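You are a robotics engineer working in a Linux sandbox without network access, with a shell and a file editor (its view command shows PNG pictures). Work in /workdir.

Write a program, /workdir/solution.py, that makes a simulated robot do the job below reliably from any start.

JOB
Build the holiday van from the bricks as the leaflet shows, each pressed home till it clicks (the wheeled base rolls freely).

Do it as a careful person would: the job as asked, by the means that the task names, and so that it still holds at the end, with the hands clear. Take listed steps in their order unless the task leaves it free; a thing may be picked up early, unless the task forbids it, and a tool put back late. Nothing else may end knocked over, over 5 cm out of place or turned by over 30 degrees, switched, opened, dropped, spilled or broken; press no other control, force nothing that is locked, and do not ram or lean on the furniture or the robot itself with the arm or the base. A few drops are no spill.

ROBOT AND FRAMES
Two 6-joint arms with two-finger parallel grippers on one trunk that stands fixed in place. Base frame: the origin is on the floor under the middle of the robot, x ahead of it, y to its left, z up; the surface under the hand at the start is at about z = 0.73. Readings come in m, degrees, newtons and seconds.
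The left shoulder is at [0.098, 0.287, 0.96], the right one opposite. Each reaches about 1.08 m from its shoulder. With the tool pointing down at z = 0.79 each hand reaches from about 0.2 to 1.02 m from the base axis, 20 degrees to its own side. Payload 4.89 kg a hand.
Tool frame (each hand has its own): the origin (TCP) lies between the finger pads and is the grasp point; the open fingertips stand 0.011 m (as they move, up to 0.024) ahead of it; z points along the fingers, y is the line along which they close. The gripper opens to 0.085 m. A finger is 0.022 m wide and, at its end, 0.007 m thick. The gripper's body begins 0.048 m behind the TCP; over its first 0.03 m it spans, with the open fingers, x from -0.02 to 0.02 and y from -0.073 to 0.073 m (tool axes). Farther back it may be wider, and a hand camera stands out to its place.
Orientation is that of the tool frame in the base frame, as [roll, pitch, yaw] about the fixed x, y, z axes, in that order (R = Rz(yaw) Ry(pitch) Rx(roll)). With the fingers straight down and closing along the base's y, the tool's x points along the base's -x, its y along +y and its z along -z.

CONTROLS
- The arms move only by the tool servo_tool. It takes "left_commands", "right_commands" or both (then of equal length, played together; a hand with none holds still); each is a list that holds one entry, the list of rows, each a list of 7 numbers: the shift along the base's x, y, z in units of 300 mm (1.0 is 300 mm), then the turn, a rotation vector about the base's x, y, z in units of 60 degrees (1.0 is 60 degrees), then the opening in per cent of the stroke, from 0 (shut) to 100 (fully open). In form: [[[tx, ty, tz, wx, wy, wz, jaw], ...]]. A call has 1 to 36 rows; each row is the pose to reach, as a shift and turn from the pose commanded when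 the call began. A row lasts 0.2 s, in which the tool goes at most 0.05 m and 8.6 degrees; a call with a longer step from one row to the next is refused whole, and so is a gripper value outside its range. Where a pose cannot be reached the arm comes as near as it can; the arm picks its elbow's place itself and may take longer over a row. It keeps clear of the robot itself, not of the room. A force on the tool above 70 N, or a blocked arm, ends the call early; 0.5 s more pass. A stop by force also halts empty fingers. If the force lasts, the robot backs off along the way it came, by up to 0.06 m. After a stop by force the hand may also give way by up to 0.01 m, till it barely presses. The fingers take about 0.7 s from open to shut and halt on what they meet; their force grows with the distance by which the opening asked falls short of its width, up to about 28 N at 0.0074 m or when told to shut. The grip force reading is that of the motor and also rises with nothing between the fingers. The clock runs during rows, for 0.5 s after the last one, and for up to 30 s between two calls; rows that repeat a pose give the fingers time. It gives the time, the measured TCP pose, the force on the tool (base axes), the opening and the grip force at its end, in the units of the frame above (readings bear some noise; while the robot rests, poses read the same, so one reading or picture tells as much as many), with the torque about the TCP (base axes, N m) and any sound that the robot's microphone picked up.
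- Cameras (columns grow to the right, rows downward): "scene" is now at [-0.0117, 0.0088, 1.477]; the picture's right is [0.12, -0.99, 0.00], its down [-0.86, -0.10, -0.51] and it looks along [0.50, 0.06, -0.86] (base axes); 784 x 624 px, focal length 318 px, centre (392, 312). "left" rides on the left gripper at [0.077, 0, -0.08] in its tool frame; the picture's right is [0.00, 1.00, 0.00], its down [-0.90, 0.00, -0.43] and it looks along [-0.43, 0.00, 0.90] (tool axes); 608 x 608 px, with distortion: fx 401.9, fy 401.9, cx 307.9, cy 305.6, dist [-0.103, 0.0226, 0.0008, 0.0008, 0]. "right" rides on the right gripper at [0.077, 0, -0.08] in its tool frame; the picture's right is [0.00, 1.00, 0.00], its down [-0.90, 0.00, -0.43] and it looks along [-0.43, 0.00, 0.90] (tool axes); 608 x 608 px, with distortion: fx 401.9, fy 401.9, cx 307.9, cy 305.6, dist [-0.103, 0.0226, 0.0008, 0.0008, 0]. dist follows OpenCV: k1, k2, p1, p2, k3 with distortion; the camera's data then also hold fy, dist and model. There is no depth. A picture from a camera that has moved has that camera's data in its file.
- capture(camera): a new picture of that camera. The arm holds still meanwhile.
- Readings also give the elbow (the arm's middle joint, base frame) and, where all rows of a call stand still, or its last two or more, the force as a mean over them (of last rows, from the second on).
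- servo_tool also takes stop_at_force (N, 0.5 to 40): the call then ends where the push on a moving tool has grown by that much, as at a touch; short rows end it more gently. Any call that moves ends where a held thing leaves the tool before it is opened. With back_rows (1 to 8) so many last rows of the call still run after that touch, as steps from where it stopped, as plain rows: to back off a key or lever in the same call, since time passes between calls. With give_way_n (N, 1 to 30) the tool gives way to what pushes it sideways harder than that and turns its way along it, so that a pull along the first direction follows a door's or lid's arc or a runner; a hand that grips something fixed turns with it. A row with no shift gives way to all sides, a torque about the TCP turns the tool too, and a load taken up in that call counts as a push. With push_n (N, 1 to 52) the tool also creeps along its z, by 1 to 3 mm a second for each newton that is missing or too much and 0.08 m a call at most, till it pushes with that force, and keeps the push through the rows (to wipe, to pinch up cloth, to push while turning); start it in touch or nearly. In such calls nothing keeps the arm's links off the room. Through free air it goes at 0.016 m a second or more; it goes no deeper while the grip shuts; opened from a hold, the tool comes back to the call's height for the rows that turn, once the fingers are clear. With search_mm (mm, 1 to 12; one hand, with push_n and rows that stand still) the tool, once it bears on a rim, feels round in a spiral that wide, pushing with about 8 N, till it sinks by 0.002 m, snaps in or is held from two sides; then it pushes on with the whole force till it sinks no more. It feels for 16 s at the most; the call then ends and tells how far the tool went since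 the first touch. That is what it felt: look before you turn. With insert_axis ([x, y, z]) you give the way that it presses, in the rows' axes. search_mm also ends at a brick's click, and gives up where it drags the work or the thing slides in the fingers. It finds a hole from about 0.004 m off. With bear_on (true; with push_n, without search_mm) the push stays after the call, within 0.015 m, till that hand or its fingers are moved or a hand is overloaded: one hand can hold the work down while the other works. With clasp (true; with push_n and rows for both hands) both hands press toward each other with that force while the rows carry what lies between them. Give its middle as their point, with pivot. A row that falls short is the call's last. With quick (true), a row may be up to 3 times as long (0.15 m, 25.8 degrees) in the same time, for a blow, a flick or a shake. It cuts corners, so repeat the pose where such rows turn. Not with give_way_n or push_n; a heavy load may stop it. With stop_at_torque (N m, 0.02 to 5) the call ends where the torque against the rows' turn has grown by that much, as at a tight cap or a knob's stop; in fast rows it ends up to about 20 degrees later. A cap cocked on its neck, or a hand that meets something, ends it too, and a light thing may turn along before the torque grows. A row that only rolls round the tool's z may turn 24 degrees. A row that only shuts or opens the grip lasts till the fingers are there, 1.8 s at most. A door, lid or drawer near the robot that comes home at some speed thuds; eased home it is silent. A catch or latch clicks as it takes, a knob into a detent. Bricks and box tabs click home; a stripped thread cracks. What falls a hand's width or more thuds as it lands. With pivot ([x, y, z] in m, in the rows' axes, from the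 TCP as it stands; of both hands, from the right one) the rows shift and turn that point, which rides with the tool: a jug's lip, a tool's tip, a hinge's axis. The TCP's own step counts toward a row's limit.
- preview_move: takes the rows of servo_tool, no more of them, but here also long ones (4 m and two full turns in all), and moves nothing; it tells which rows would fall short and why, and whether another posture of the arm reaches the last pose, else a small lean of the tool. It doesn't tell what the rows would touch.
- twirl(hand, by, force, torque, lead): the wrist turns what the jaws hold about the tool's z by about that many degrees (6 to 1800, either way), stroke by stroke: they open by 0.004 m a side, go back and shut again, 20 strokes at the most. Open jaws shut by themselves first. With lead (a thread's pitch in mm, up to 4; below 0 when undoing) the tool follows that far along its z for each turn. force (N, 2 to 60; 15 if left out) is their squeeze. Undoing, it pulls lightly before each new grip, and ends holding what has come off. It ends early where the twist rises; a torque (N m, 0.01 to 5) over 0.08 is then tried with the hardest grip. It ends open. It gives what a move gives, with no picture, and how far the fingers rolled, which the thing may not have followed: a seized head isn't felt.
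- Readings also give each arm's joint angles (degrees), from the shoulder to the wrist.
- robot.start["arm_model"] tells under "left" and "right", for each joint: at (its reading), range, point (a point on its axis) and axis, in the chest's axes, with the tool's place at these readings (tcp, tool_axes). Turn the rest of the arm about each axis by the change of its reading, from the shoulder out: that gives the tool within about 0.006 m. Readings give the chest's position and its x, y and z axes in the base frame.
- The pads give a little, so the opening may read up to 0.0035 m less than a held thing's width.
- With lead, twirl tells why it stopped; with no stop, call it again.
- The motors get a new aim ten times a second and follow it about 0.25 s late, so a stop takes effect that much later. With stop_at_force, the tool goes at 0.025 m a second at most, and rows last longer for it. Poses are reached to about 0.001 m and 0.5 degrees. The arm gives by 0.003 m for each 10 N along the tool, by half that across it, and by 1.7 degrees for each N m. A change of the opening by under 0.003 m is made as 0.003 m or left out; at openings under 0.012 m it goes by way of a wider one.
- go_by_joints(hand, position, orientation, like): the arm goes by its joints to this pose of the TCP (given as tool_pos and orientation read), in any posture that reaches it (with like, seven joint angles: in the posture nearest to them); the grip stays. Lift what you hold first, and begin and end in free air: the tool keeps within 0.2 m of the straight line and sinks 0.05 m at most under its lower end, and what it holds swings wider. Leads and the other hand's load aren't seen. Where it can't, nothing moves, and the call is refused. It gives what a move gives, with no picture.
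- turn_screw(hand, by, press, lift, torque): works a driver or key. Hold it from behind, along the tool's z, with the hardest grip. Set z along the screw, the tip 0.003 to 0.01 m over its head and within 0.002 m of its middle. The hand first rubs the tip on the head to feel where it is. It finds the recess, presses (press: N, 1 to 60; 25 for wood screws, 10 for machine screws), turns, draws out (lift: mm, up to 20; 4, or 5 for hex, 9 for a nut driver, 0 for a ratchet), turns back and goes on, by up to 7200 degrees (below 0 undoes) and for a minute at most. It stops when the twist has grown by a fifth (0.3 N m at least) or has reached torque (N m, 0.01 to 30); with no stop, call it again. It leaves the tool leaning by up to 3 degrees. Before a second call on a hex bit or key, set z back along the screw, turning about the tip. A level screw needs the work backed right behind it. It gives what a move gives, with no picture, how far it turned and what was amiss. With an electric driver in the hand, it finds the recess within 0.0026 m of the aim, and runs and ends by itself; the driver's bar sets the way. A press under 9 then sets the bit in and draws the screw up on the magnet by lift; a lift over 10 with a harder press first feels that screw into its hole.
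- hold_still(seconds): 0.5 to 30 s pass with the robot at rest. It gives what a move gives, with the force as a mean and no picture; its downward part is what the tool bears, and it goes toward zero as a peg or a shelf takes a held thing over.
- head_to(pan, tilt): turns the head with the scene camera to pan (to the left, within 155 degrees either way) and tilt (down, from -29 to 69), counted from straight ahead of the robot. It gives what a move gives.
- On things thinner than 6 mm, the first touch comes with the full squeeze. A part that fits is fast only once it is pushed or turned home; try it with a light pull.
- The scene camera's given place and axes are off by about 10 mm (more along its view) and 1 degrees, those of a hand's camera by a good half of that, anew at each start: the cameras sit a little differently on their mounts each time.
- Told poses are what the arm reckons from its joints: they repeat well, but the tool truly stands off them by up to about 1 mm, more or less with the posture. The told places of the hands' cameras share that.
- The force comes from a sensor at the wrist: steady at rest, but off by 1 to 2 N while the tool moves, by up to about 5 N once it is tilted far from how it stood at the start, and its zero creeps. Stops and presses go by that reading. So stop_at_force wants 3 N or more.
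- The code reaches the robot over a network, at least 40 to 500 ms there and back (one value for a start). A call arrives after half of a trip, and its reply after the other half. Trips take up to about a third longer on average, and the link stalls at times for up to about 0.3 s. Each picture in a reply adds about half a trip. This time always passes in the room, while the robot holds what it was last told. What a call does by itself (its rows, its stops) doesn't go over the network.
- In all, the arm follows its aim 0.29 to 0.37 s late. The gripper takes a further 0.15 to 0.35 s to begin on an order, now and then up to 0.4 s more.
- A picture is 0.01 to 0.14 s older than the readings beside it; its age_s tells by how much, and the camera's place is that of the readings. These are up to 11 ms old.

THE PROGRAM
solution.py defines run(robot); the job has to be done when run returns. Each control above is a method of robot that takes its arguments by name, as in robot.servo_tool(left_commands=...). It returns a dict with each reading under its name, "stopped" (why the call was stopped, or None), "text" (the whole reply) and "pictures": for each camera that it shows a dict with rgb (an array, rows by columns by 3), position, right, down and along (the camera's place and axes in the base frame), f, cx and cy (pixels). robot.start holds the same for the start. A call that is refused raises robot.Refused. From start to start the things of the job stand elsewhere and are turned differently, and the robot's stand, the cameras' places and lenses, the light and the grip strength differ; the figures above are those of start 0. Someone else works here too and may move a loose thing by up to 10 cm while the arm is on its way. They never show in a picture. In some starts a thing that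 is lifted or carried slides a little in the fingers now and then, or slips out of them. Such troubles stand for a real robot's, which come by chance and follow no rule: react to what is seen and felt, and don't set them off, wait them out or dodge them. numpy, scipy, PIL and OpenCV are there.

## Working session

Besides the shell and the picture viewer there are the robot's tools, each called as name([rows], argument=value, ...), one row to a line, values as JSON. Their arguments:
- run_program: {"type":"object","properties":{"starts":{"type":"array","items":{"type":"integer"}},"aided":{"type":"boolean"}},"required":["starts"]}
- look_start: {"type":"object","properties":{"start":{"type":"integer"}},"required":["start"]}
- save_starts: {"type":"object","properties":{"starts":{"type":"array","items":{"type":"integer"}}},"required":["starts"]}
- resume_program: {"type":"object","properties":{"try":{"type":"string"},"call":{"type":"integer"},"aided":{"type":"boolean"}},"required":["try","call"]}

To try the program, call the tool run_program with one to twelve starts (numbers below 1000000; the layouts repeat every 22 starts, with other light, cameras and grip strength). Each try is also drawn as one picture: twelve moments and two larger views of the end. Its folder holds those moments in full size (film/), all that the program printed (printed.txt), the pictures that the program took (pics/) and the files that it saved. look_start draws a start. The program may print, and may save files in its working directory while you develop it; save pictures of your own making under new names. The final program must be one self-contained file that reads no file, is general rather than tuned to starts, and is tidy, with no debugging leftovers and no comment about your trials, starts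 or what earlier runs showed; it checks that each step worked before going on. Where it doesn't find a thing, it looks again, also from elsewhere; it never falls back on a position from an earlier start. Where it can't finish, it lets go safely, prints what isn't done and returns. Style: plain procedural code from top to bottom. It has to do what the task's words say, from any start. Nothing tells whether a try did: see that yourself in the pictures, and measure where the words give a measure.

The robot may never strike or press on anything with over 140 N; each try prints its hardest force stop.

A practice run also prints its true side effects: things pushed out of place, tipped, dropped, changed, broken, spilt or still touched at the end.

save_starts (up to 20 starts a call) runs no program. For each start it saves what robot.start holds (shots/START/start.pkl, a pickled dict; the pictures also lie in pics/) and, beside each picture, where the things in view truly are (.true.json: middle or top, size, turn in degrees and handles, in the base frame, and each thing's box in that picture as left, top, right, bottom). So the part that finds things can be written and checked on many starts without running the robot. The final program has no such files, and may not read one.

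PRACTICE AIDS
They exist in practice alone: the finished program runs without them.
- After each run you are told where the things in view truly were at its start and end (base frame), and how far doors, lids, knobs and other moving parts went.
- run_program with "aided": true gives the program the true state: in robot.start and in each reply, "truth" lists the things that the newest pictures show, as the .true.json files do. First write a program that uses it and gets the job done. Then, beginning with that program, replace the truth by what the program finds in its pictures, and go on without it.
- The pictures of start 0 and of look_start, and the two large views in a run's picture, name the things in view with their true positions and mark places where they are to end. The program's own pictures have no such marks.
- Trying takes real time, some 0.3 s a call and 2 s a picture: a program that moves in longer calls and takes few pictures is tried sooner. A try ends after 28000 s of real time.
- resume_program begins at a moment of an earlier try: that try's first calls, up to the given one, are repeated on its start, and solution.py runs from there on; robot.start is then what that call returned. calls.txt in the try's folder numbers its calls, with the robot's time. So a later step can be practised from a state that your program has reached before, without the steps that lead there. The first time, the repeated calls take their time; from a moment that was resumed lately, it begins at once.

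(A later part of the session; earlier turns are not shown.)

```bash
cd /workdir && cat src/b_vision.py src/d_motion.py
```

```text
# ---------------------------------------------------------------- pictures

def make_view(picture, tool=None, opening=None, fix=None):
    """A picture with its camera's pose, its gradients and the own fingers that hide some of it."""
    axes = Rotation.from_matrix(np.array([picture["right"], picture["down"], picture["along"]]).T).as_matrix()
    told = frame(axes, picture["position"])
    rgb = np.asarray(picture["rgb"])[..., :3].astype(np.float32)
    soft = cv2.GaussianBlur(rgb, (0, 0), 0.6)
    view = {"rgb": rgb, "told": told, "camera": told if fix is None else told @ fix, "tool": tool, "opening": opening,
            "focal": np.array([picture["f"], picture.get("fy", picture["f"])]),
            "centre": np.array([picture["cx"], picture["cy"]]), "dist": picture.get("dist", np.zeros(5)),
            "dx": cv2.Scharr(soft, -1, 1, 0) / 32, "dy": cv2.Scharr(soft, -1, 0, 1) / 32,
            "light": cv2.GaussianBlur(rgb.mean(2), (0, 0), 2) + 30, "fingers": np.zeros((0, 10, 4)),
            "valid": np.ones(rgb.shape[:2], np.uint8)}
    if tool is not None:
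        boxes = gripper_boxes(opening)[:11]
        view["fingers"] = moved_solids(np.array([block(*box) for box in boxes]), tool)
        view["hiding"] = [carry(tool, list(itertools.product(*box.T))) for box in boxes]
    return view


def project(view, points):
    local = (points - view["camera"][:3, 3]) @ view["camera"][:3, :3]
    depth = np.maximum(local[..., 2], 0.005)
    x, y = local[..., 0] / depth, local[..., 1] / depth
    k1, k2, p1, p2, k3 = view["dist"]
    r2 = np.minimum(x * x + y * y, 2.0)
    scale = 1 + r2 * (k1 + r2 * (k2 + r2 * k3))
    bent = np.stack([x * scale + 2 * p1 * x * y + p2 * (r2 + 2 * x * x),
                     y * scale + p1 * (r2 + 2 * y * y) + 2 * p2 * x * y], -1)
    return bent * view["focal"] + view["centre"]


def in_picture(view, pixels, margin=3):
    size = np.array(view["rgb"].shape[1::-1])
    return ((pixels > margin) & (pixels < size - 1 - margin)).all(-1)


def sample(image, pixels, how=cv2.INTER_LINEAR):
    return cv2.remap(image, pixels.astype(np.float32), None, how, borderMode=cv2.BORDER_REPLICATE)


def visible_edges(view, model, pose, blockers=()):
    """The model's edge samples that this view should show, and their share of all that face it."""
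    eye = view["camera"][:3, 3]
    local_eye = carry(inverse(pose), eye)
    edges = model["edges"][facing_edges(model["edges"], local_eye)]
    edges = edges[~hidden(edges[:, :3], local_eye, model["solids"])]
    points = carry(pose, edges[:, :3])
    pixels = project(view, points)
    keep = in_picture(view, pixels) & (sample(view["valid"], pixels[None])[0] > 0)
    others = np.concatenate([view["fingers"], *blockers])
    if len(others):
        keep &= ~hidden(points, eye, others)
    return edges[keep], keep.mean()


def match_edges(view, edges, pose, reach):
    """Seeks each edge sample along its normal in the picture.

    Gives the samples' places, the pixels that they move per metre, the offsets
    found, the edges' strengths (0 to 1) and their weights.
    """
    points = carry(pose, edges[:, :3])
    pixels = project(view, points)
    slope = np.stack([project(view, points + 1e-5 * axis) - pixels for axis in np.eye(3)], -1) / 1e-5
    along = np.einsum("nij,nj->ni", slope, edges[:, 3:6] @ pose[:3, :3].T)
    weight = edges[:, 13] * np.linalg.norm(along, axis=1)
    normal = unit(along[:, ::-1] * [1, -1])
    steps = np.arange(-reach - 0.5, reach + 0.75, 0.5)
    line = pixels[:, None] + steps[:, None] * normal[:, None]
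    dx, dy = sample(view["dx"], line, cv2.INTER_CUBIC), sample(view["dy"], line, cv2.INTER_CUBIC)
    nx, ny = normal[:, 0, None, None], normal[:, 1, None, None]
    across = np.linalg.norm(dx * nx + dy * ny, axis=2)
    slant = np.linalg.norm(dy * nx - dx * ny, axis=2)
    contrast = np.maximum(across - slant, 0)[:, 1:-1] / sample(view["light"], pixels[:, None])
    peak = (across[:, 1:-1] >= across[:, :-2]) & (across[:, 1:-1] > across[:, 2:])
    strength = peak * contrast ** 2 / (contrast ** 2 + 0.03 ** 2)
    best = (strength * contrast ** 0.25 * np.exp(-0.7 * (steps[1:-1] / reach) ** 2)).argmax(1)
    rows = np.arange(len(best))
    before, top, after = (across[rows, best + i] for i in range(3))
    offset = steps[best + 1] + 0.25 * np.clip((after - before) / np.maximum(2 * top - before - after, 1e-6), -1, 1)
    return points, np.einsum("ni,nij->nj", normal, slope), offset, strength[rows, best], weight


def fit(views, model, pose, reaches=(4, 3, 3, 2, 2, 1.5, 1.5), blockers=(), level=False):
    """Fits the model's edges to the views, upright if level.

    Gives the pose, the share of its edges that are there (support) and how much
    of it is in view (shown).
    """
    damping = np.diag([2e4, 2e4, 2e4] + [1e12 if level else 30] * 2 + [30])
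    failed = {"pose": pose, "support": 0.0, "shown": 0.0}
    for index, reach in enumerate(reaches):
        if index % 4 == 0:
            seen = [(view, *visible_edges(view, model, pose, blockers)) for view in views]
            seen = [entry for entry in seen if len(entry[1]) > 20]
            if not seen:
                return failed
        found = [match_edges(view, edges, pose, reach) for view, edges, _ in seen]
        points, slope, offset, strength, weight = (np.concatenate(column) for column in zip(*found))
        centre = points.mean(0)
        rows = np.c_[slope, np.cross(points - centre, slope)]
        step = np.zeros(6)
        for _ in range(4):
            trust = weight * strength / (1 + ((offset - rows @ step) / (0.3 * reach)) ** 2) ** 2
            step = np.linalg.solve(rows.T @ (rows * trust[:, None]) + damping, rows.T @ (trust * offset))
        pose = nudged(pose, step, centre)
    agrees = strength * np.exp(-0.5 * ((offset - rows @ step) / 0.6) ** 2)
    return {"pose": pose, "support": float(agrees @ weight / weight.sum()), "shown": max(share for *_, share in seen)}


def slide_fit(view, model, pose, radius, depths=(0,), blockers=(), level=False):
    """Slides the model over the picture by up to radius (m), then fits it at the best few places."""
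    edges, _ = visible_edges(view, model, pose, blockers)
    if len(edges) < 20:
        return fit([view], model, pose, blockers=blockers)
    edges = edges[::1 + len(edges) // 400]
    points = carry(pose, edges[:, :3])
    ray = unit(points.mean(0) - view["camera"][:3, 3])
    first = unit(np.cross(ray, view["camera"][:3, 1]))
    ticks = np.arange(-radius, radius + 1e-9, 0.6 * MM)
    plane = (ticks[:, None, None] * first + ticks[None, :, None] * np.cross(ray, first)).reshape(-1, 3)
    pixels = project(view, points)
    normal = unit((project(view, points + 1e-5 * edges[:, 3:6] @ pose[:3, :3].T) - pixels)[:, ::-1] * [1, -1])
    peaks = []
    for depth in depths:
        shifts = plane + depth * ray
        tried = project(view, points + shifts[:, None])
        across = sample(view["dx"], tried) * normal[:, 0, None] + sample(view["dy"], tried) * normal[:, 1, None]
        contrast = np.linalg.norm(across, axis=2) / sample(view["light"], tried)
        score = ((contrast / (contrast + 0.05)) @ edges[:, 13]).reshape(len(ticks), -1).astype(np.float32)
        peaks += [(score.flat[i], shifts[i]) for i in np.flatnonzero(score >= cv2.dilate(score, np.ones((5, 5))))]
    peaks.sort(key=lambda peak: -peak[0])
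    fits = [fit([view], model, shifted(pose, shift), blockers=blockers, level=level)
            for score, shift in peaks[:3] if score >= 0.85 * peaks[0][0]]
    return max(fits, key=lambda result: result["support"])


def locate(view, model, pose, radius, depth=0.0, blockers=(), level=False):
    """Finds the model near a guess that may be off by radius across the view and by depth along it."""
    depths = np.linspace(-depth, depth, 1 + 2 * int(np.ceil(depth / (3 * MM))))
    best = slide_fit(view, model, pose, radius, depths, blockers, level)
    outline = dict(model, edges=model["edges"][model["edges"][:, 13] > 1.3 * MM])
    for _ in range(3):
        if best["support"] > 0.8:
            break
        rough = fit([view], outline, best["pose"], (7, 6, 5, 4), blockers, level)["pose"]
        again = max(fit([view], model, rough, blockers=blockers, level=level),
                    slide_fit(view, model, best["pose"], 2.4 * MM, (-3 * MM, 0, 3 * MM), blockers, level),
                    key=lambda result: result["support"])
        if again["support"] < best["support"] + 0.01:
            break
        best = again
    return best


# ---------------------------------------------------------------- moving the arms

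def tool_pose(job, hand):
    now = job["now"]
    return frame(Rotation.from_euler("xyz", now[hand + "_orientation"], degrees=True).as_matrix(), now[hand + "_tool_pos"])


def arm_chain(job, hand, angles):
    """The tool's pose and the joints' places and axes at these joint angles."""
    arm, move = job["arms"][hand], job["chest"]
    places, axes = [], []
    for at, point, axis, value in zip(arm["at"], arm["point"], arm["axis"], angles):
        places.append(carry(move, point))
        axes.append(move[:3, :3] @ axis)
        spin = turn(axis, value - at)
        move = move @ frame(spin, point - spin @ point)
    return move @ frame(np.transpose(arm["tool_axes"]), arm["tcp"]), np.array(places), np.array(axes)


def shoulder(job, hand):
    return carry(job["chest"], job["arms"][hand]["point"][0])


def bearing(job, hand, point):
    """The direction in which the point lies from the hand's shoulder."""
    way = point - shoulder(job, hand)
    return np.degrees(np.arctan2(way[1], way[0]))


def lean_and_yaw(pose, about=0.0):
    """A tool's orientation as a lean (rotation vector) after a yaw within a half turn of about."""
    lean = least_turn(-UP, pose[:3, 2])
    return rotvec(lean), about + (heading(lean.T @ pose[:3, :3] @ DOWN) - about + 180) % 360 - 180


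def hanging(yaw, lean=(0, 0, 0)):
    return cv2.Rodrigues(np.array(lean, float))[0] @ turn("z", yaw) @ DOWN


def joint_angles(job, hand, pose):
    """The joint angles that put the tool at the pose, elbow up, or None."""
    arm = job["arms"][hand]
    angles, (low, high) = np.array(arm["at"], float), np.transpose(arm["range"])
    swing = bearing(job, hand, pose[:3, 3] - 0.24 * pose[:3, 2]) - bearing(job, hand, carry(job["chest"], arm["tcp"]))
    angles[0] += swing
    angles[6] = angles[0] - lean_and_yaw(pose, angles[0])[1]
    for _ in range(20):
        tool, places, axes = arm_chain(job, hand, angles)
        miss = np.r_[pose[:3, 3] - tool[:3, 3], 0.3 * rotvec(pose[:3, :3] @ tool[:3, :3].T)]
        if np.linalg.norm(miss) < MM:
            return angles if ((angles >= low + 5) & (angles <= high - 5) | (low == high)).all() else None
        slopes = np.c_[np.cross(axes, tool[:3, 3] - places), 0.3 * axes]
        step = np.degrees(slopes @ np.linalg.solve(slopes.T @ slopes + 1e-4 * np.eye(6), miss))
        angles += step * min(1, 25 / np.abs(step).max())
        angles[3] = max(angles[3], 5)
    return None


def reaches(job, hand, pose, bend=22):
    """Whether the arm gets there with the elbow bent, its links over the board and clear of what is on it."""
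    angles = joint_angles(job, hand, pose)
    if angles is None or angles[3] < bend or not 20 < angles[5] < 160:
        return False
    links = np.r_[arm_chain(job, hand, angles)[1][4:], carry(pose, [(0, 0, -0.242), (0.085, 0, -0.1)])]
    x, y, z = carry(inverse(job["board"]), links).T
    inside = (x < 0.2) & (np.abs(y) < 0.61) & (x + np.abs(y) < 0.7)
    high = z[:4] > 0.07 + np.array([clear_height(job, link) for link in links[:4]]) - BOARD_Z - 0.025
    other = PARKS[HANDS[hand == "left"]]
    return inside.all() and high.all() and np.linalg.norm((links - other)[:, :2], axis=1).min() > 0.17


def clear_height(job, place):
    """The height from which on nothing on the board is in the way near this place."""
    height = BOARD_Z + 0.065
    if job["van"] is None:
        return height + 0.06
    gap = np.linalg.norm((place - job["van"]["pose"][:3, 3])[:2])
    return max(height, np.interp(gap, (0.22, 0.3), (BOARD_Z + MODELS["van"]["high"][2] + 0.018, height)))


def raised(job, hand, pose):
    """The pose, lifted till the gripper and its load are clear of all things."""
    points = gripper_points(job["now"][hand + "_opening"])
    if job["held"] is not None and job["held"]["hand"] == hand:
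        points = np.r_[points, carry(job["held"]["grip"], MODELS[job["held"]["kind"]]["corners"])]
    return shifted(pose, UP * max(0, clear_height(job, pose[:3, 3]) - carry(pose, points)[:, 2].min()))


def servo(job, hand, poses, start, **options):
    """One call that runs the tool through the poses, counted from the pose start."""
    rows = [[*((pose[:3, 3] - start[:3, 3]) / 0.3), *(np.degrees(rotvec(pose[:3, :3] @ start[:3, :3].T)) / 60),
             job["jaws"][hand]] for pose in poses]
    job["now"] = job["robot"].servo_tool(**{hand + "_commands": [np.array(rows).tolist()]}, **options)
    return job["now"]


def follow(job, hand, poses, stride=0.04, **options):
    """Moves the tool straight from pose to pose; False if it was stopped on the way."""
    path = [tool_pose(job, hand)]
    for pose in poses:
        last = path[-1]
        step = np.r_[pose[:3, 3] - last[:3, 3], rotvec(pose[:3, :3] @ last[:3, :3].T)]
        count = int(np.ceil(max(np.linalg.norm(step[:3]) / stride, np.degrees(np.linalg.norm(step[3:])) / 7.1) - 1e-4))
        path += [nudged(last, step * (i + 1) / count, last[:3, 3]) for i in range(count)]
    path.append(path[-1])
    while len(path) > 1:
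        turned = [np.degrees(np.linalg.norm(rotvec(pose[:3, :3] @ path[0][:3, :3].T))) for pose in path[:37]]
        end = next((i for i, degrees in enumerate(turned) if degrees > 115), len(turned) - 1)
        if servo(job, hand, path[1:end + 1], path[0], **options)["stopped"]:
            return False
        path = path[end:]
    return True


def travel(job, hand, goal):
    """Moves the tool up, over the things on the board and down to the goal."""
    start, angles = tool_pose(job, hand), job["now"][hand + "_joint angles"]
    aim = joint_angles(job, hand, goal)
    lean0, yaw0 = lean_and_yaw(start, angles[0] - angles[6])
    lean1, yaw1 = lean_and_yaw(goal, bearing(job, hand, goal[:3, 3]) if aim is None else aim[0] - aim[6])
    count = 1 + int(max(np.linalg.norm(goal[:3, 3] - start[:3, 3]) / 0.035,
                        (abs(yaw1 - yaw0) + np.degrees(np.linalg.norm(lean1 - lean0))) / 7))
    way = [raised(job, hand, frame(hanging(yaw0 + share * (yaw1 - yaw0), lean0 + share * (lean1 - lean0)),
                                   start[:3, 3] + share * (goal[:3, 3] - start[:3, 3])))
           for share in np.linspace(0, 1, count + 1)]
    if not follow(job, hand, way + [goal]):
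        return False
    if 1.5 * MM < np.linalg.norm(tool_pose(job, hand)[:3, 3] - goal[:3, 3]) < 0.03:
        follow(job, hand, [goal])
    return np.linalg.norm(tool_pose(job, hand)[:3, 3] - goal[:3, 3]) < 3 * MM


def set_jaws(job, hand, opening):
    """Opens or shuts the fingers on the spot; gives the opening that they reach."""
    job["jaws"][hand] = float(np.clip(100 * opening / STROKE, 0, 100))
    return servo(job, hand, [np.eye(4)], np.eye(4))[hand + "_opening"]


def park(job, hand):
    goal = frame(DOWN, PARKS[hand])
    if np.linalg.norm(tool_pose(job, hand)[:3, 3] - PARKS[hand]) > 0.02:
        travel(job, hand, goal)


def take_turn(job, hand):
    """Gets the other hand out of this one's way."""
    park(job, HANDS[hand == "left"])


def viewpoint(job, hand, point, distance, yaw, lean=(0, 0, 0)):
    """A pose that aims the tool at the point, leaning toward the shoulder as far as the reach asks, or None."""
    home = unit((shoulder(job, hand) - point) * (1, 1, 0))
    for extra in range(0, 35, 5):
        rotation = turn(np.cross(UP, home), extra) @ hanging(yaw, lean)
        pose = frame(rotation, point - distance * rotation[:, 2])
        if reaches(job, hand, pose):
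            return pose
    return None
```

```bash
cd /workdir && cat src/e_plan.py devtail.py
```

```text
# ---------------------------------------------------------------- planning grasps

def obstacles_near(job, place, but=None):
    """Points on all things near the place."""
    things = [part for part in job["parts"] + [job["van"]] if part is not but]
    points = np.vstack([carry(part["pose"], MODELS[part["kind"]]["skin"]) for part in things])
    return points[np.linalg.norm((points - place)[:, :2], axis=1) < 0.22]


def touches(tool, opening, points, margin):
    """Whether the gripper at this pose comes within the margin of one of the points."""
    local, boxes = carry(inverse(tool), points), gripper_boxes(opening)
    return any(((local > low - margin) & (local < high + margin)).all(1).any() for low, high in boxes)


def backed(tool, distance):
    return shifted(tool, -distance * tool[:3, 2])


def way_is_free(tool, width, opening, points, margin):
    """Whether the open gripper gets down to the pose and can shut there."""
    way = [backed(tool, distance) for distance in np.linspace(0, APPROACH, 4)]
    way += [shifted(way[-1], UP * height) for height in (0.02, 0.04, 0.06)]
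    return not (touches(tool, width, points, margin) or any(touches(pose, opening, points, margin) for pose in way))


def floor_room(job, points):
    """How far the points stay above the board or the table (the least along the last axis)."""
    floor = np.where(board_outside(job["board"], points) < 4 * MM, BOARD_Z, TABLE_Z)
    return (points[..., 2] - floor).min(-1)


def grasp_plan(job, part, hand, tool, width, snug):
    """The plan to take the part with the tool at this pose, if nothing is in the way and the arm gets there."""
    opening = min(STROKE, width + (5 if snug else 11) * MM)
    if any(np.abs(tool - failed)[:3, :3].max() < 0.1 and np.abs(tool - failed)[:3, 3].max() < 5 * MM for failed in job["failed"]):
        return None
    if not (way_is_free(tool, width, opening, obstacles_near(job, tool[:3, 3], part), (1 if snug else 3) * MM) and
            way_is_free(tool, opening, opening, carry(part["pose"], MODELS[part["kind"]]["skin"]), -1.5 * MM) and
            reaches(job, hand, tool) and reaches(job, hand, backed(tool, APPROACH))):
        return None
    return {"part": part, "hand": hand, "tool": tool, "width": width, "opening": opening}


def hands_for(job, place):
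    """The hands, the one at work or else the nearer one first."""
    return sorted(HANDS, key=lambda hand: np.linalg.norm(place - shoulder(job, hand)) +
                  0.25 * np.linalg.norm(tool_pose(job, hand)[:3, 3] - place))


def building_grip(kind, facing, offset=0.0):
    """The tool's pose on a part that is to be pressed home, the camera behind it (facing 0) or ahead (180)."""
    reach = tip_reach(2 * MODELS[kind]["high"][1])
    return frame(hanging(facing), (offset - 4 * MM * (kind == "slope"), 0, TIP_ROOM[kind] + reach))


def can_build(job, hand, seat, grip):
    tool = job["van"]["pose"] @ seat @ grip
    return reaches(job, hand, tool, 35) and reaches(job, hand, shifted(tool, 0.07 * UP))


def plan_building(job, part, seat):
    """A grasp from which the part can go straight onto the van, or None."""
    kind = part["kind"]
    width, inward = 2 * MODELS[kind]["high"][1], 0 if seat[0, 3] > 0 else 180
    least_room = -1.5 * MM if angle(part["pose"][:3, 2], UP) < 3 else 1.5 * MM
    for snug, offset, facing in itertools.product((False, True), (0, 4 * MM, -4 * MM), (inward, 180 - inward)):
        if offset and kind in ("windscreen", "green"):
            continue
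        grip = building_grip(kind, facing, offset)
        for hand in hands_for(job, middle_of(part)):
            here = tool_pose(job, hand)
            poses = sorted((part["pose"] @ same for same in symmetries(kind)), key=lambda pose: -(pose @ grip)[:3, 0] @ here[:3, 0])
            for pose in poses if can_build(job, hand, seat, grip) else ():
                tool = pose @ grip
                if angle(tool[:3, 2], -UP) < 40 and floor_room(job, carry(tool, gripper_points(width))) > least_room:
                    plan = grasp_plan(job, part, hand, tool, width, snug)
                    if plan:
                        return dict(plan, grip=inverse(grip), down=None)
    return None


def grip_faces(kind):
    """For each line along which a part can be gripped: that line, its width and points of the faces there."""
    model = MODELS[kind]
    for degrees in range(0, 180, 15 if kind == "green" else 90):
        axis, half = turn("z", degrees)[:, 0], model["high"][int(degrees == 90)]
        u, z = np.meshgrid(np.arange(-31, 32, 2) * MM, np.arange(1, 40, 2) * MM)
        points = np.outer(u, np.cross(UP, axis)) + np.outer(z, UP)
        depth = (half - 1.6 * MM) * axis
        yield axis, 2 * half, points[within(points + depth, model["bodies"]) & within(points - depth, model["bodies"])]


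def free_spots(job, part, hand, builders):
    """Places on the board with room round them, that this hand and one of the builders reach, the best first."""
    grid = carry(job["board"], [(x, y, 0) for x in np.arange(-0.1, 0.101, 0.025) for y in np.arange(-0.325, 0.33, 0.025)])
    things = [carry(other["pose"], MODELS[other["kind"]]["skin"]) for other in job["parts"] + [job["van"]] if other is not part]
    room = cKDTree(np.vstack(things + job["blocked"])[:, :2]).query(grid[:, :2])[0]
    worth = np.minimum(room, 0.085) - 0.05 * np.linalg.norm(grid - middle_of(part), axis=1)
    worth += 0.3 * np.minimum(-board_outside(job["board"], grid), 0.11)

    def handy(one, spot):
        return reaches(job, one, frame(hanging(bearing(job, one, spot)), spot + 0.03 * UP), 45)

    spots = []
    for index in np.argsort(-worth):
        spot = grid[index]
        if (room[index] > 0.047 and all(np.linalg.norm(spot - other) > 0.06 for other in spots) and
                handy(hand, spot) and any(handy(one, spot) for one in builders)):
            spots.append(spot)
            if len(spots) == 5:
                break
    return spots


def plan_setting_down(job, part, hand, grip, rest, width, spots):
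    """The tool's pose that sets the part, turned by rest, down on one of the spots, or None."""
    lift = -lowest(part["kind"], frame(rest))
    for spot in spots:
        points = obstacles_near(job, spot, part)
        centred = rest @ MODELS[part["kind"]]["middle"] * (1, 1, 0)
        tools = [frame(turn("z", yaw), spot) @ frame(rest, lift * UP - centred) @ grip for yaw in range(0, 360, 30)]
        ahead = bearing(job, hand, spot)
        for tool in sorted(tools, key=lambda tool: abs(lean_and_yaw(tool, ahead)[1] - ahead)):
            if (reaches(job, hand, tool) and reaches(job, hand, backed(tool, APPROACH)) and
                    way_is_free(tool, width, min(STROKE, width + 0.02), points, 8 * MM)):
                return tool
    return None


def best_holds(job, pose, rest, kind, axes, width, face):
    """A few places for the fingertips on the faces, with the tool's axes given, as poses in the part's frame."""
    x, z = face @ axes[:, 0], face @ axes[:, 2]
    a, b = (ticks.reshape(-1, 1) for ticks in np.meshgrid(x.mean() + np.arange(-18, 19, 3) * MM,
                                                          z.mean() + np.arange(-14, 20, 1.0) * MM))
    area = 4 * ((np.abs(x - a) < 11 * MM) & (z < b) & (z > b - 30 * MM)).sum(1)
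    places = a * axes[:, 0] + (b - tip_reach(width)) * axes[:, 2]
    points = places[:, None] + gripper_points(width) @ axes.T
    room = np.minimum(floor_room(job, carry(pose, points)), (points @ rest[2]).min(1) - lowest(kind, frame(rest)))
    worth = np.minimum(area, 200) - 4 * np.hypot(a - x.mean(), b - 8 * MM - z.mean())[:, 0] / MM + 15 * np.minimum(room / MM, 2.5)
    holds = []
    for index in np.argsort(-worth):
        if area[index] >= 44 and room[index] > 0.5 * MM and all(np.linalg.norm(places[index] - hold[:3, 3]) > 5 * MM for hold in holds):
            holds.append(frame(axes, places[index]))
            if len(holds) == 3:
                break
    return holds


def plan_tidying(job, part, builders):
    """A grasp and a free spot for setting the part down as nearly upright as can be, or None."""
    kind, pose = part["kind"], part["pose"]
    options = []
    for axis, width, face in grip_faces(kind):
        for closing, pitch in itertools.product((axis, -axis), range(-170, 181, 10)):
            along = turn(closing, pitch) @ -UP
            lean = angle(pose[:3, :3] @ along, -UP)
            for slant in {min(abs(pitch), limit) for limit in (65, 50, 35)} if lean < 62 else ():
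                over = abs(pitch) - slant
                cost = 3 * over + 0.02 * (lean ** 2 + 0.7 * slant ** 2)
                axes = np.c_[np.cross(closing, along), closing, along]
                options += [(cost + 40 * snug, snug, axes, turn(closing, -np.sign(pitch) * over), width, face) for snug in (False, True)]
    spots, hopeless = {}, set()
    for _, snug, axes, rest, width, face in sorted(options, key=lambda option: option[0]):
        for hand, grip in itertools.product(hands_for(job, middle_of(part)), best_holds(job, pose, rest, kind, axes, width, face)):
            slant = (hand, round((rest @ axes)[2, 0], 2))
            plan = slant not in hopeless and grasp_plan(job, part, hand, pose @ grip, width, snug)
            if plan:
                if hand not in spots:
                    spots[hand] = free_spots(job, part, hand, builders)
                down = plan_setting_down(job, part, hand, grip, rest, width, spots[hand])
                if down is not None:
                    return dict(plan, grip=inverse(grip), down=down)
                hopeless.add(slant)
    return None


def builders_for(job, kind, seat):
    return [hand for hand in HANDS if any(can_build(job, hand, seat, building_grip(kind, facing)) for facing in (0, 180))]


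def plan_for(job, part, seat):
    """How to take the part to the van, or else to a better spot, or else a neighbour out of its way."""
    plan = plan_building(job, part, seat) or plan_tidying(job, part, builders_for(job, part["kind"], seat))
    for other in sorted(job["parts"], key=lambda other: np.linalg.norm(middle_of(other) - middle_of(part))):
        if plan is None and other is not part and np.linalg.norm(middle_of(other) - middle_of(part)) < 0.1:
            plan = plan_tidying(job, other, HANDS)
    return plan


# ======== dev harness
import time as _t, pickle as _pk, traceback as _tb, os as _os
np.set_printoptions(precision=2, suppress=True, linewidth=200)
_L = open('log.txt', 'a'); _T0 = _t.time(); _depth = [0]; _J = {}; _calls = [0]; _views = []
def _log(*a):
    print('%4d %3d ' % (_t.time() - _T0, _calls[0]) + ' ' * _depth[0], *a, file=_L, flush=True)
def _p(pose): return '[%.1f %.1f %.1f y%.1f t%.1f]' % (*(pose[:3, 3] * 1000), heading(pose), min(angle(pose[:3, 2], UP), 999))
def _s(x):
    if isinstance(x, np.ndarray): return _p(x) if x.shape == (4, 4) else str(np.round(x * 1000, 1))
    if isinstance(x, dict):
        if 'robot' in x: return ''
        if 'rgb' in x: return 'view%d' % x.get('n', -1)
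        if 'tool' in x and 'part' in x: return '<%s %s tool%s w%.0f/%.0f %s>' % (x['hand'], x['part']['kind'], _p(x['tool']), x['width'] * 1e3, x['opening'] * 1e3, 'BUILD' if x['down'] is None else 'down' + _p(x['down']) + _p(x['down'] @ x['grip']))
        if 'pose' in x: return '%s%s s%.2f/%.2f r%.0f' % (x.get('kind', ''), _p(x['pose']), x.get('support', 0), x.get('shown', 0), x.get('rating', 0))
        return 'dict'
    if isinstance(x, (list, tuple)): return '(' + ', '.join(_s(i) for i in x) + ')'
    if isinstance(x, float): return '%.4g' % x
    return str(x)
def _wrap(name, after=None, enter=True):
    f = globals()[name]
    def g(*a, **k):
        if enter: _log('>', name, _s([x for x in a if not (isinstance(x, dict) and 'robot' in x)]))
        _depth[0] += 1
        try: r = f(*a, **k)
        finally: _depth[0] -= 1
        if not enter or r is not None or after: _log('<' if enter else '=', name, _s(r), after(*a) if after else '')
        return r
    globals()[name] = g
_servo0, _look0, _build0 = servo, look, build
def servo(job, hand, poses, start, **o):
    r = _servo0(job, hand, poses, start, **o); _calls[0] += 1
    heard = [l for l in r['text'].split('\n') if 'heard' in l]
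    tool = tool_pose(job, hand); err = (tool[:3, 3] - poses[-1][:3, 3]) * 1000 if np.any(start != np.eye(4)) else ''
    _log('.', hand[0], len(poses), o or '', _p(tool), err, 'F', r[hand + '_wrist_force'], 'w%.1f' % (r[hand + '_opening'] * 1000), 't%.0f' % r['time_s'], *heard, ('STOP ' + str(r['stopped'])) if r['stopped'] else '')
    return r
def look(job, hand):
    v = _look0(job, hand); _calls[0] += 1; v['n'] = len(_views); _views.append(1)
    _pk.dump(dict({k: v[k] for k in v if k not in ('dx', 'dy', 'light', 'rgb', 'valid')}, rgb=v['rgb'].astype(np.uint8), job={k: job[k] for k in job if k not in ('robot', 'now')}, now={k: x for k, x in job['now'].items() if k != 'pictures'}), open('view%03d.pkl' % v['n'], 'wb'))
    _log('look', hand, 'view%d' % v['n']); return v
def build(job, kind, seat):
    _pk.dump(({k: job[k] for k in job if k not in ('robot', 'now')}, MODELS['van']), open('state%02d.pkl' % len(job['built']), 'wb'))
    _log('#### BUILD', len(job['built']), kind); _J['job'] = job
    if len(job['built']) >= _LIMIT: return False
    return _build0(job, kind, seat)
for _n in ('see_board', 'seek_van', 'inspect', 'grasp', 'set_down', 'put_back', 'put_on', 'line_up', 'press', 'release', 'fetch'): _wrap(_n)
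_wrap('calibrate', lambda job, hand: '' if job['fixes'][hand] is None else _p(job['fixes'][hand]) + _p(job['van']['pose']))
_wrap('survey', lambda job, r: _p(job['board']) + ' n=%d\n     ' % len(job['parts']) + '\n     '.join(_s(p) for p in job['parts']))
_wrap('track_van', lambda job, *a: _s(job['van']), False)
_wrap('see_held', lambda job, *a: _p(job['held']['grip']), False)
for _n in ('plan_for', 'detect', 'check_seat'): _wrap(_n, None, False)
_run0 = run
def run(robot):
    try: _run0(robot)
    except Exception: _log(_tb.format_exc()); print(_tb.format_exc()[-600:])
    _log('END'); print('real %.0f s, %d calls' % (_t.time() - _T0, _calls[0]))
```

```bash
cd /workdir && cat src/f_task.py
```

```text
# ---------------------------------------------------------------- looking

def look(job, hand):
    picture = job["robot"].capture(camera=hand)["pictures"][hand]
    view = make_view(picture, tool_pose(job, hand), job["now"][hand + "_opening"], job["fixes"][hand])
    if job["held"] is not None:
        view["hiding"].append(carry(view["tool"] @ job["held"]["grip"], 1.2 * MODELS[job["held"]["kind"]]["corners"]))
    return view


def look_from(job, hand, point, distance, yaw, lean=(0, 0, 0)):
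    """A view of the point from about that pose, or None if the hand can't get there."""
    pose = viewpoint(job, hand, point, distance, yaw, lean)
    if pose is None:
        return None
    take_turn(job, hand)
    travel(job, hand, raised(job, hand, pose))
    return look(job, hand)


def see_board(job):
    """Finds the board with the head's camera, turning the head till it stands out."""
    found = []
    for head in (None, (0, 55), (25, 50), (-25, 50), (0, 38)):
        if head is not None:
            job["now"] = job["robot"].head_to(pan=head[0], tilt=head[1])
        found.append(find_board([make_view(job["robot"].capture(camera="scene")["pictures"]["scene"])]))
        if found[-1][1] > 0.6:
            break
    job["board"], score = max(found, key=lambda one: one[1])
    return score > 0.45


def survey_views(job, round_):
    """Views that cover the board; later rounds look from other places."""
    across, yaw = ((-0.1, 0), (0.03, 0), (-0.05, 90))[round_ % 3]
    for hand, along in (("left", 0.31), ("left", 0.1), ("right", -0.1), ("right", -0.31)):
        turned = heading(job["board"]) - yaw * np.sign(along)
        view = look_from(job, hand, carry(job["board"], (across, along, 0)), 0.29, turned)
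        if view is not None:
            yield view


def track_van(job, view, radius=3 * MM, depth=3 * MM, blockers=()):
    """Fits the van near where it was; the studs repeat, so the places one stud off are tried as well."""
    found = locate(view, MODELS["van"], job["van"]["pose"], radius, depth, blockers)
    hops = [fit([view], MODELS["van"], found["pose"] @ frame(None, PITCH * np.array(hop)), blockers=blockers)
            for hop in ((1, 0, 0), (-1, 0, 0), (0, 1, 0), (0, -1, 0))]
    found = max([found] + hops, key=lambda one: one["support"])
    if found["support"] < 0.5 or angle(found["pose"][:3, 2], UP) > 4:
        return False
    job["van"] = dict(found, kind="van")
    return True


def seek_van(job, hand):
    """Looks for the van from high up, round its last place first and then all over the board."""
    places = [] if job["van"] is None else [job["van"]["pose"][:3, 3]]
    places += list(carry(job["board"], [(x, y, 0) for x in (-0.03, 0.08) for y in (0.1, -0.12, 0.28, -0.28)]))
    for place, yaw in itertools.product(places, (0, 90)):
        view = look_from(job, hand, place, 0.27, heading(job["board"]) + yaw)
        found = [] if view is None else detect(view, job["board"], ["van"], 0.1)[0]
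        if found:
            job["van"] = found[0]
            if track_van(job, view):
                return True
    return False


def calibrate(job, hand):
    """Works out how the hand's camera sits on its mount, from views of the base."""
    corners, ahead = MODELS["van"]["corners"], heading(job["board"])
    views, poses = [], []
    for yaw, lean in ((0, (0, 0, 0)), (0, (0, -22, 0)), (0, (22, 0, 0)), (0, (-22, 0, 0)), (75, (0, 0, 0)), (-75, (0, 0, 0))):
        centre = middle_of(job["van"])
        view = look_from(job, hand, centre, 0.08, ahead + yaw, job["board"][:3, :3] @ np.radians(lean))
        before = job["van"]
        if view is not None and track_van(job, view, 7.8 * MM, 12 * MM):
            views.append(view)
            poses.append(job["van"]["pose"])
            job["van"] = before if len(views) > 1 else job["van"]
    if len(views) < 4:
        return False
    seen = [carry(inverse(view["camera"]) @ pose, corners) for view, pose in zip(views, poses)]

    def guess(x):
        return nudged(np.eye(4), x[:6], np.zeros(3)), nudged(poses[0], x[6:], poses[0][:3, 3])

    def misses(x):
        fix, base = guess(x)
        gaps = [carry(view["told"] @ fix, points) - carry(base, corners) for view, points in zip(views, seen)]
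        return np.r_[np.ravel(gaps), 0.02 * x[:6], 0.3 * (base[2, 3] - BOARD_Z)] / MM

    best = least_squares(misses, np.zeros(12), x_scale=MM)
    if np.sqrt(np.mean(best.fun ** 2)) > 0.6:
        return False
    job["fixes"][hand], base = guess(best.x)
    job["van"] = dict(job["van"], pose=base)
    return True


def note_parts(job, found, sure):
    """Takes new sightings into the list of loose parts; only a sure one ousts an older one."""
    for part in found:
        same = [old for old in job["parts"] if np.linalg.norm((middle_of(old) - middle_of(part))[:2]) < 0.02]
        if sure(part, same) or not same:
            job["parts"] = [old for old in job["parts"] if all(old is not one for one in same)] + [part]


def survey(job, round_):
    """Lists the loose parts anew."""
    views = list(survey_views(job, round_))
    if round_ == 0:
        board = refine_board(views, find_board(views)[0])["pose"]
        job["board"] = frame(board[:3, :3], (*board[:2, 3], BOARD_Z))
    job["parts"] = []
    for view in views:
        known = [job["van"]] + [part for part in job["parts"] if part["shown"] > 0.95 and part["support"] > 0.65]
        found = detect(view, job["board"], LOOSE, 0.12 if round_ else 0.06, known)[0]
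        note_parts(job, found, lambda part, same: all(part["rating"] > old["rating"] for old in same))


def inspect(job, hand, part, yaw):
    """Looks at a part and its neighbours from close by; gives it as it is now, or None if it is gone."""
    place = middle_of(part)
    view = look_from(job, hand, place, 0.085, yaw)
    if view is None:
        return None
    if np.linalg.norm((place - middle_of(job["van"]))[:2]) < 0.15:
        track_van(job, view)
    found = detect(view, job["board"], LOOSE, 0.12, [job["van"]], place, 0.1)[0]
    job["parts"] = [old for old in job["parts"] if old is not part]
    central = [one for one in found if one["shown"] > 0.9 and np.linalg.norm((middle_of(one) - place)[:2]) < 0.085]
    for one in central:
        free = fit([view], MODELS[one["kind"]], one["pose"])
        if free["support"] > one["support"] + 0.03:
            one.update(free)
    note_parts(job, found, lambda one, same: any(one is other for other in central))
    return next((one for one in central if np.linalg.norm((middle_of(one) - place)[:2]) < 0.025), None)


def see_held(job, view):
    """Fits the held part anew, as it may have slid or turned in the fingers."""
    held = job["held"]
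    model, pose = MODELS[held["kind"]], view["tool"] @ held["grip"]
    best = locate(view, model, pose, 3 * MM, 3 * MM)
    for degrees in (0, 10, -10, 22, -22, 38, -38):
        if best["support"] < 0.68:
            swung = nudged(pose, np.r_[0, 0, 0, np.radians(degrees) * view["tool"][:3, 1]], carry(pose, model["middle"]))
            best = max(best, locate(view, model, swung, 9 * MM, 9 * MM), key=lambda one: one["support"])
    if best["support"] < 0.5:
        return False
    held["grip"] = inverse(view["tool"]) @ best["pose"]
    return True


# ---------------------------------------------------------------- handling the parts

def still_held(job):
    held = job["held"]
    return abs(job["now"][held["hand"] + "_opening"] - held["width"]) < 4 * MM


def grasp(job, plan):
    """Takes the part as planned; False if the fingers met something or shut on nothing."""
    hand, tool, part = plan["hand"], plan["tool"], plan["part"]
    set_jaws(job, hand, plan["opening"])
    if travel(job, hand, backed(tool, APPROACH)) and follow(job, hand, [tool], 0.004, stop_at_force=6):
        if abs(set_jaws(job, hand, 0) - plan["width"]) < 3.5 * MM:
            job["held"] = {"hand": hand, "kind": part["kind"], "grip": plan["grip"], "width": plan["width"]}
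            job["parts"] = [other for other in job["parts"] if other is not part]
            return True
        set_jaws(job, hand, plan["opening"])
    job["failed"].append(tool)
    follow(job, hand, [backed(tool, APPROACH)])
    return False


def release(job):
    """Opens the fingers and backs the hand off; gives the part as it was left."""
    held, job["held"] = job["held"], None
    hand, tool = held["hand"], tool_pose(job, held["hand"])
    set_jaws(job, hand, held["width"] + 12 * MM)
    follow(job, hand, [backed(tool, APPROACH)], 0.02)
    return {"kind": held["kind"], "pose": tool @ held["grip"], "shown": 0.0, "support": 0.0, "rating": 0.0}


def note_loss(job):
    """The part has left the fingers; it will be looked for below them."""
    held, job["held"] = job["held"], None
    place = tool_pose(job, held["hand"])[:3, 3]
    print("The", held["kind"], "slipped out of the fingers.")
    job["parts"].append({"kind": held["kind"], "pose": frame(None, (*place[:2], BOARD_Z)), "shown": 0.0, "support": 0.0, "rating": 0.0})


def set_down(job, down):
    """Carries the held part to the tool pose down, lowers it till it touches and lets go."""
    held = job["held"]
    hand, wanted = held["hand"], down @ held["grip"]
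    travel(job, hand, raised(job, hand, down))
    if still_held(job) and see_held(job, look(job, hand)):
        again = wanted @ inverse(held["grip"])
        points = carry(again, gripper_points(held["width"]))
        down = again if floor_room(job, points) > 0 and reaches(job, hand, again) else down
    down = shifted(down, UP * (BOARD_Z - lowest(held["kind"], down @ held["grip"])))
    if still_held(job) and follow(job, hand, [shifted(down, 2.5 * MM * UP)], 0.004, stop_at_force=5):
        follow(job, hand, [shifted(down, -1.0 * MM * UP)], 0.5 * MM, stop_at_force=3)
    if not still_held(job):
        return note_loss(job)
    if tool_pose(job, hand)[2, 3] > down[2, 3] + 8 * MM and len(job["blocked"]) < 8:
        job["blocked"].append(wanted[None, :3, 3])
        return put_back(job)
    job["parts"].append(release(job))


def put_back(job):
    """Sets the held part down on a free spot, the way it hangs in the fingers or upright."""
    held = job["held"]
    hand, tool = held["hand"], tool_pose(job, held["hand"])
    part = {"kind": held["kind"], "pose": tool @ held["grip"]}
    spots = free_spots(job, part, hand, HANDS)
    rest = np.eye(3) if angle(held["grip"][:3, 2], -UP) < 40 else part["pose"][:3, :3]
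    down = plan_setting_down(job, part, hand, inverse(held["grip"]), rest, held["width"], spots)
    if down is None:
        down = frame(tool[:3, :3], spots[0] if spots else job["board"][:3, 3])
    set_down(job, down)


def side_rises(job, kind, seat):
    """How high the van's parts rise right behind the seat and right ahead of it."""
    rises = [0.0, 0.0]
    for other, place in job["built"]:
        dx, dy, dz = place[:3, 3] - seat[:3, 3]
        long, wide = (np.add(KINDS[kind][:2], KINDS[other][:2])) * PITCH / 2
        if abs(abs(dx) - long) < MM and abs(dy) < wide - MM:
            rises[int(dx > 0)] = max(rises[int(dx > 0)], dz + KINDS[other][2])
    return rises


def aim(job, seat, offset):
    """The tool's pose that puts the held part at this offset from its seat."""
    return job["van"]["pose"] @ shifted(seat, offset) @ inverse(job["held"]["grip"])


def measure(job):
    """Finds the held part and the van in one picture; gives what is amiss, if anything."""
    held = job["held"]
    if not still_held(job):
        return "lost"
    view = look(job, held["hand"])
    if not see_held(job, view) or angle(held["grip"][:3, 2], -UP) > 10:
        return "askew"
    load = moved_solids(MODELS[held["kind"]]["solids"], view["tool"] @ held["grip"])
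    return None if track_van(job, view, blockers=[load]) else "no van"


def line_up(job, seat, offset):
    """Moves the held part to the offset from its seat till the picture agrees."""
    hand = job["held"]["hand"]
    for _ in range(4):
        amiss = measure(job)
        if amiss:
            return amiss
        goal, tool = aim(job, seat, offset), tool_pose(job, hand)
        corners = carry(job["held"]["grip"], MODELS[job["held"]["kind"]]["corners"][::2])
        miss = np.abs(carry(goal, corners) - carry(tool, corners)).max(0)
        follow(job, hand, [goal], 2 * MM)
        if miss[:2].max() < 0.4 * MM:
            return None
    return None


def clicked(reply):
    return any("heard" in line and "click" in line for line in reply["text"].splitlines())


def press(job, hand, forces):
    """Pushes along the fingers, harder each time, till it clicks."""
    for force in forces:
        if clicked(servo(job, hand, [np.eye(4)] * 6, np.eye(4), push_n=force)):
            return True
    return False


def unload(job, hand, idle):
    """Raises the tool till it bears no more than it did in free air."""
    for _ in range(3):
        push = job["now"][hand + "_wrist_force"][2] - idle
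        if push > 2:
            follow(job, hand, [shifted(tool_pose(job, hand), UP * 0.27 * MM * push)], 2 * MM)


def put_on(job, seat):
    """Brings the held part down on its seat and presses; gives what is amiss, if anything."""
    held = job["held"]
    hand, rises = held["hand"], side_rises(job, held["kind"], seat)
    aside = 1.5 * MM * np.sign(round(rises[0] - rises[1], 4))
    low = max(STUD, min(rises)) + 1.5 * MM
    travel(job, hand, raised(job, hand, aim(job, seat, (aside, 0, low + 0.015))))
    amiss = measure(job)
    if amiss:
        return amiss
    goal = aim(job, seat, (aside, 0, low))
    follow(job, hand, [shifted(goal, UP * (tool_pose(job, hand)[2, 3] - goal[2, 3]))])
    if not follow(job, hand, [goal], 0.004, stop_at_force=5):
        return "blocked"
    for height in sorted({low, STUD + 1.5 * MM}, reverse=True):
        if height < low and not follow(job, hand, [aim(job, seat, height * UP)], MM, stop_at_force=6):
            return "blocked"
        amiss = line_up(job, seat, height * UP)
        if amiss:
            return amiss
    idle = job["now"][hand + "_wrist_force"][2]
    follow(job, hand, [aim(job, seat, (STUD - MM) * UP)], MM)
    job["clicked"] = press(job, hand, (12, 20, 28, 34))
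    unload(job, hand, idle)
    return None


def check_seat(job, hand, kind, seat):
    """How the part just let go sits: its pose relative to its seat, or None if it isn't seen."""
    view = look(job, hand)
    guess = job["van"]["pose"] @ seat
    if not track_van(job, view, blockers=[moved_solids(MODELS[kind]["solids"], guess)]):
        return None
    van = moved_solids(MODELS["van"]["bodies"], job["van"]["pose"])
    found = locate(view, MODELS[kind], job["van"]["pose"] @ shifted(seat, MM * UP), 3 * MM, 3 * MM, [van])
    return inverse(job["van"]["pose"] @ seat) @ found["pose"] if found["support"] > 0.5 else None


def fetch(job, kind, seat):
    """Gets a part of this kind into a hand, held so that it can be pressed on."""
    rounds = itertools.count(1)
    for _ in range(16):
        choice = [part for part in job["parts"] if part["kind"] == kind]
        if not choice:
            round_ = next(rounds)
            if round_ > 3:
                return False
            survey(job, round_)
            continue
        part = min(choice, key=lambda one: angle(one["pose"][:3, 2], UP) + 100 * np.linalg.norm(middle_of(one) - middle_of(job["van"])))
        plan = plan_for(job, part, seat)
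        target = plan["part"] if plan else part
        hand = plan["hand"] if plan else hands_for(job, middle_of(part))[0]
        ahead = bearing(job, hand, middle_of(target))
        seen = inspect(job, hand, target, lean_and_yaw(plan["tool"], ahead)[1] if plan else ahead)
        if seen is None or target is part and seen["kind"] != kind:
            continue
        plan = plan_for(job, seen, seat) if target is part else plan_tidying(job, seen, HANDS)
        if plan is None or plan["hand"] != hand or plan["part"] is not seen or not grasp(job, plan):
            continue
        if plan["down"] is None:
            return True
        set_down(job, plan["down"])
    return False


def build(job, kind, seat):
    """Puts one part of the leaflet on the van."""
    for _ in range(5):
        if job["held"] is None and not fetch(job, kind, seat):
            return False
        hand = job["held"]["hand"]
        amiss = put_on(job, seat)
        if amiss:
            print("Placing the", kind + ":", amiss)
            if not still_held(job):
                note_loss(job)
            elif amiss == "askew":
                put_back(job)
            elif amiss == "no van" and not seek_van(job, hand):
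                return False
            continue
        part = release(job)
        sits = check_seat(job, hand, kind, seat)
        if job["clicked"]:
            MODELS["van"] = joined(MODELS["van"], kind, seat)
            job["built"].append((kind, seat))
            return True
        return False
    return False


def prepare(job):
    """Finds the board and the base, checks the cameras and lists the parts; gives what is amiss, if anything."""
    for hand in HANDS:
        park(job, hand)
    if not see_board(job):
        return "the board wasn't found"
    for hand in HANDS:
        for attempt in range(4):
            if (job["van"] is not None and attempt == 0 or seek_van(job, hand)) and calibrate(job, hand):
                break
        else:
            return "the base wasn't found"
    survey(job, 0)
    return None


def run(robot):
    start = robot.start
    MODELS["van"] = build_model("van")
    job = {"robot": robot, "now": start, "arms": start["arm_model"],
           "chest": frame(np.transpose(start["chest axes"]), start["chest position"]),
           "jaws": dict.fromkeys(HANDS, 100.0), "fixes": dict.fromkeys(HANDS), "board": None, "van": None,
           "held": None, "parts": [], "built": [], "failed": [], "blocked": []}
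    amiss = prepare(job)
    for step, kind, ahead, left, height in LEAFLET:
        if amiss is None and not build(job, kind, frame(None, (ahead * PITCH, left * PITCH, DECK + height))):
            amiss = "the %s of step %d and all after it aren't on" % (kind, step)
    if job["held"] is not None:
        put_back(job)
    for hand in HANDS:
        park(job, hand)
    print("The van is built." if amiss is None else "Not done: %s." % amiss)
```

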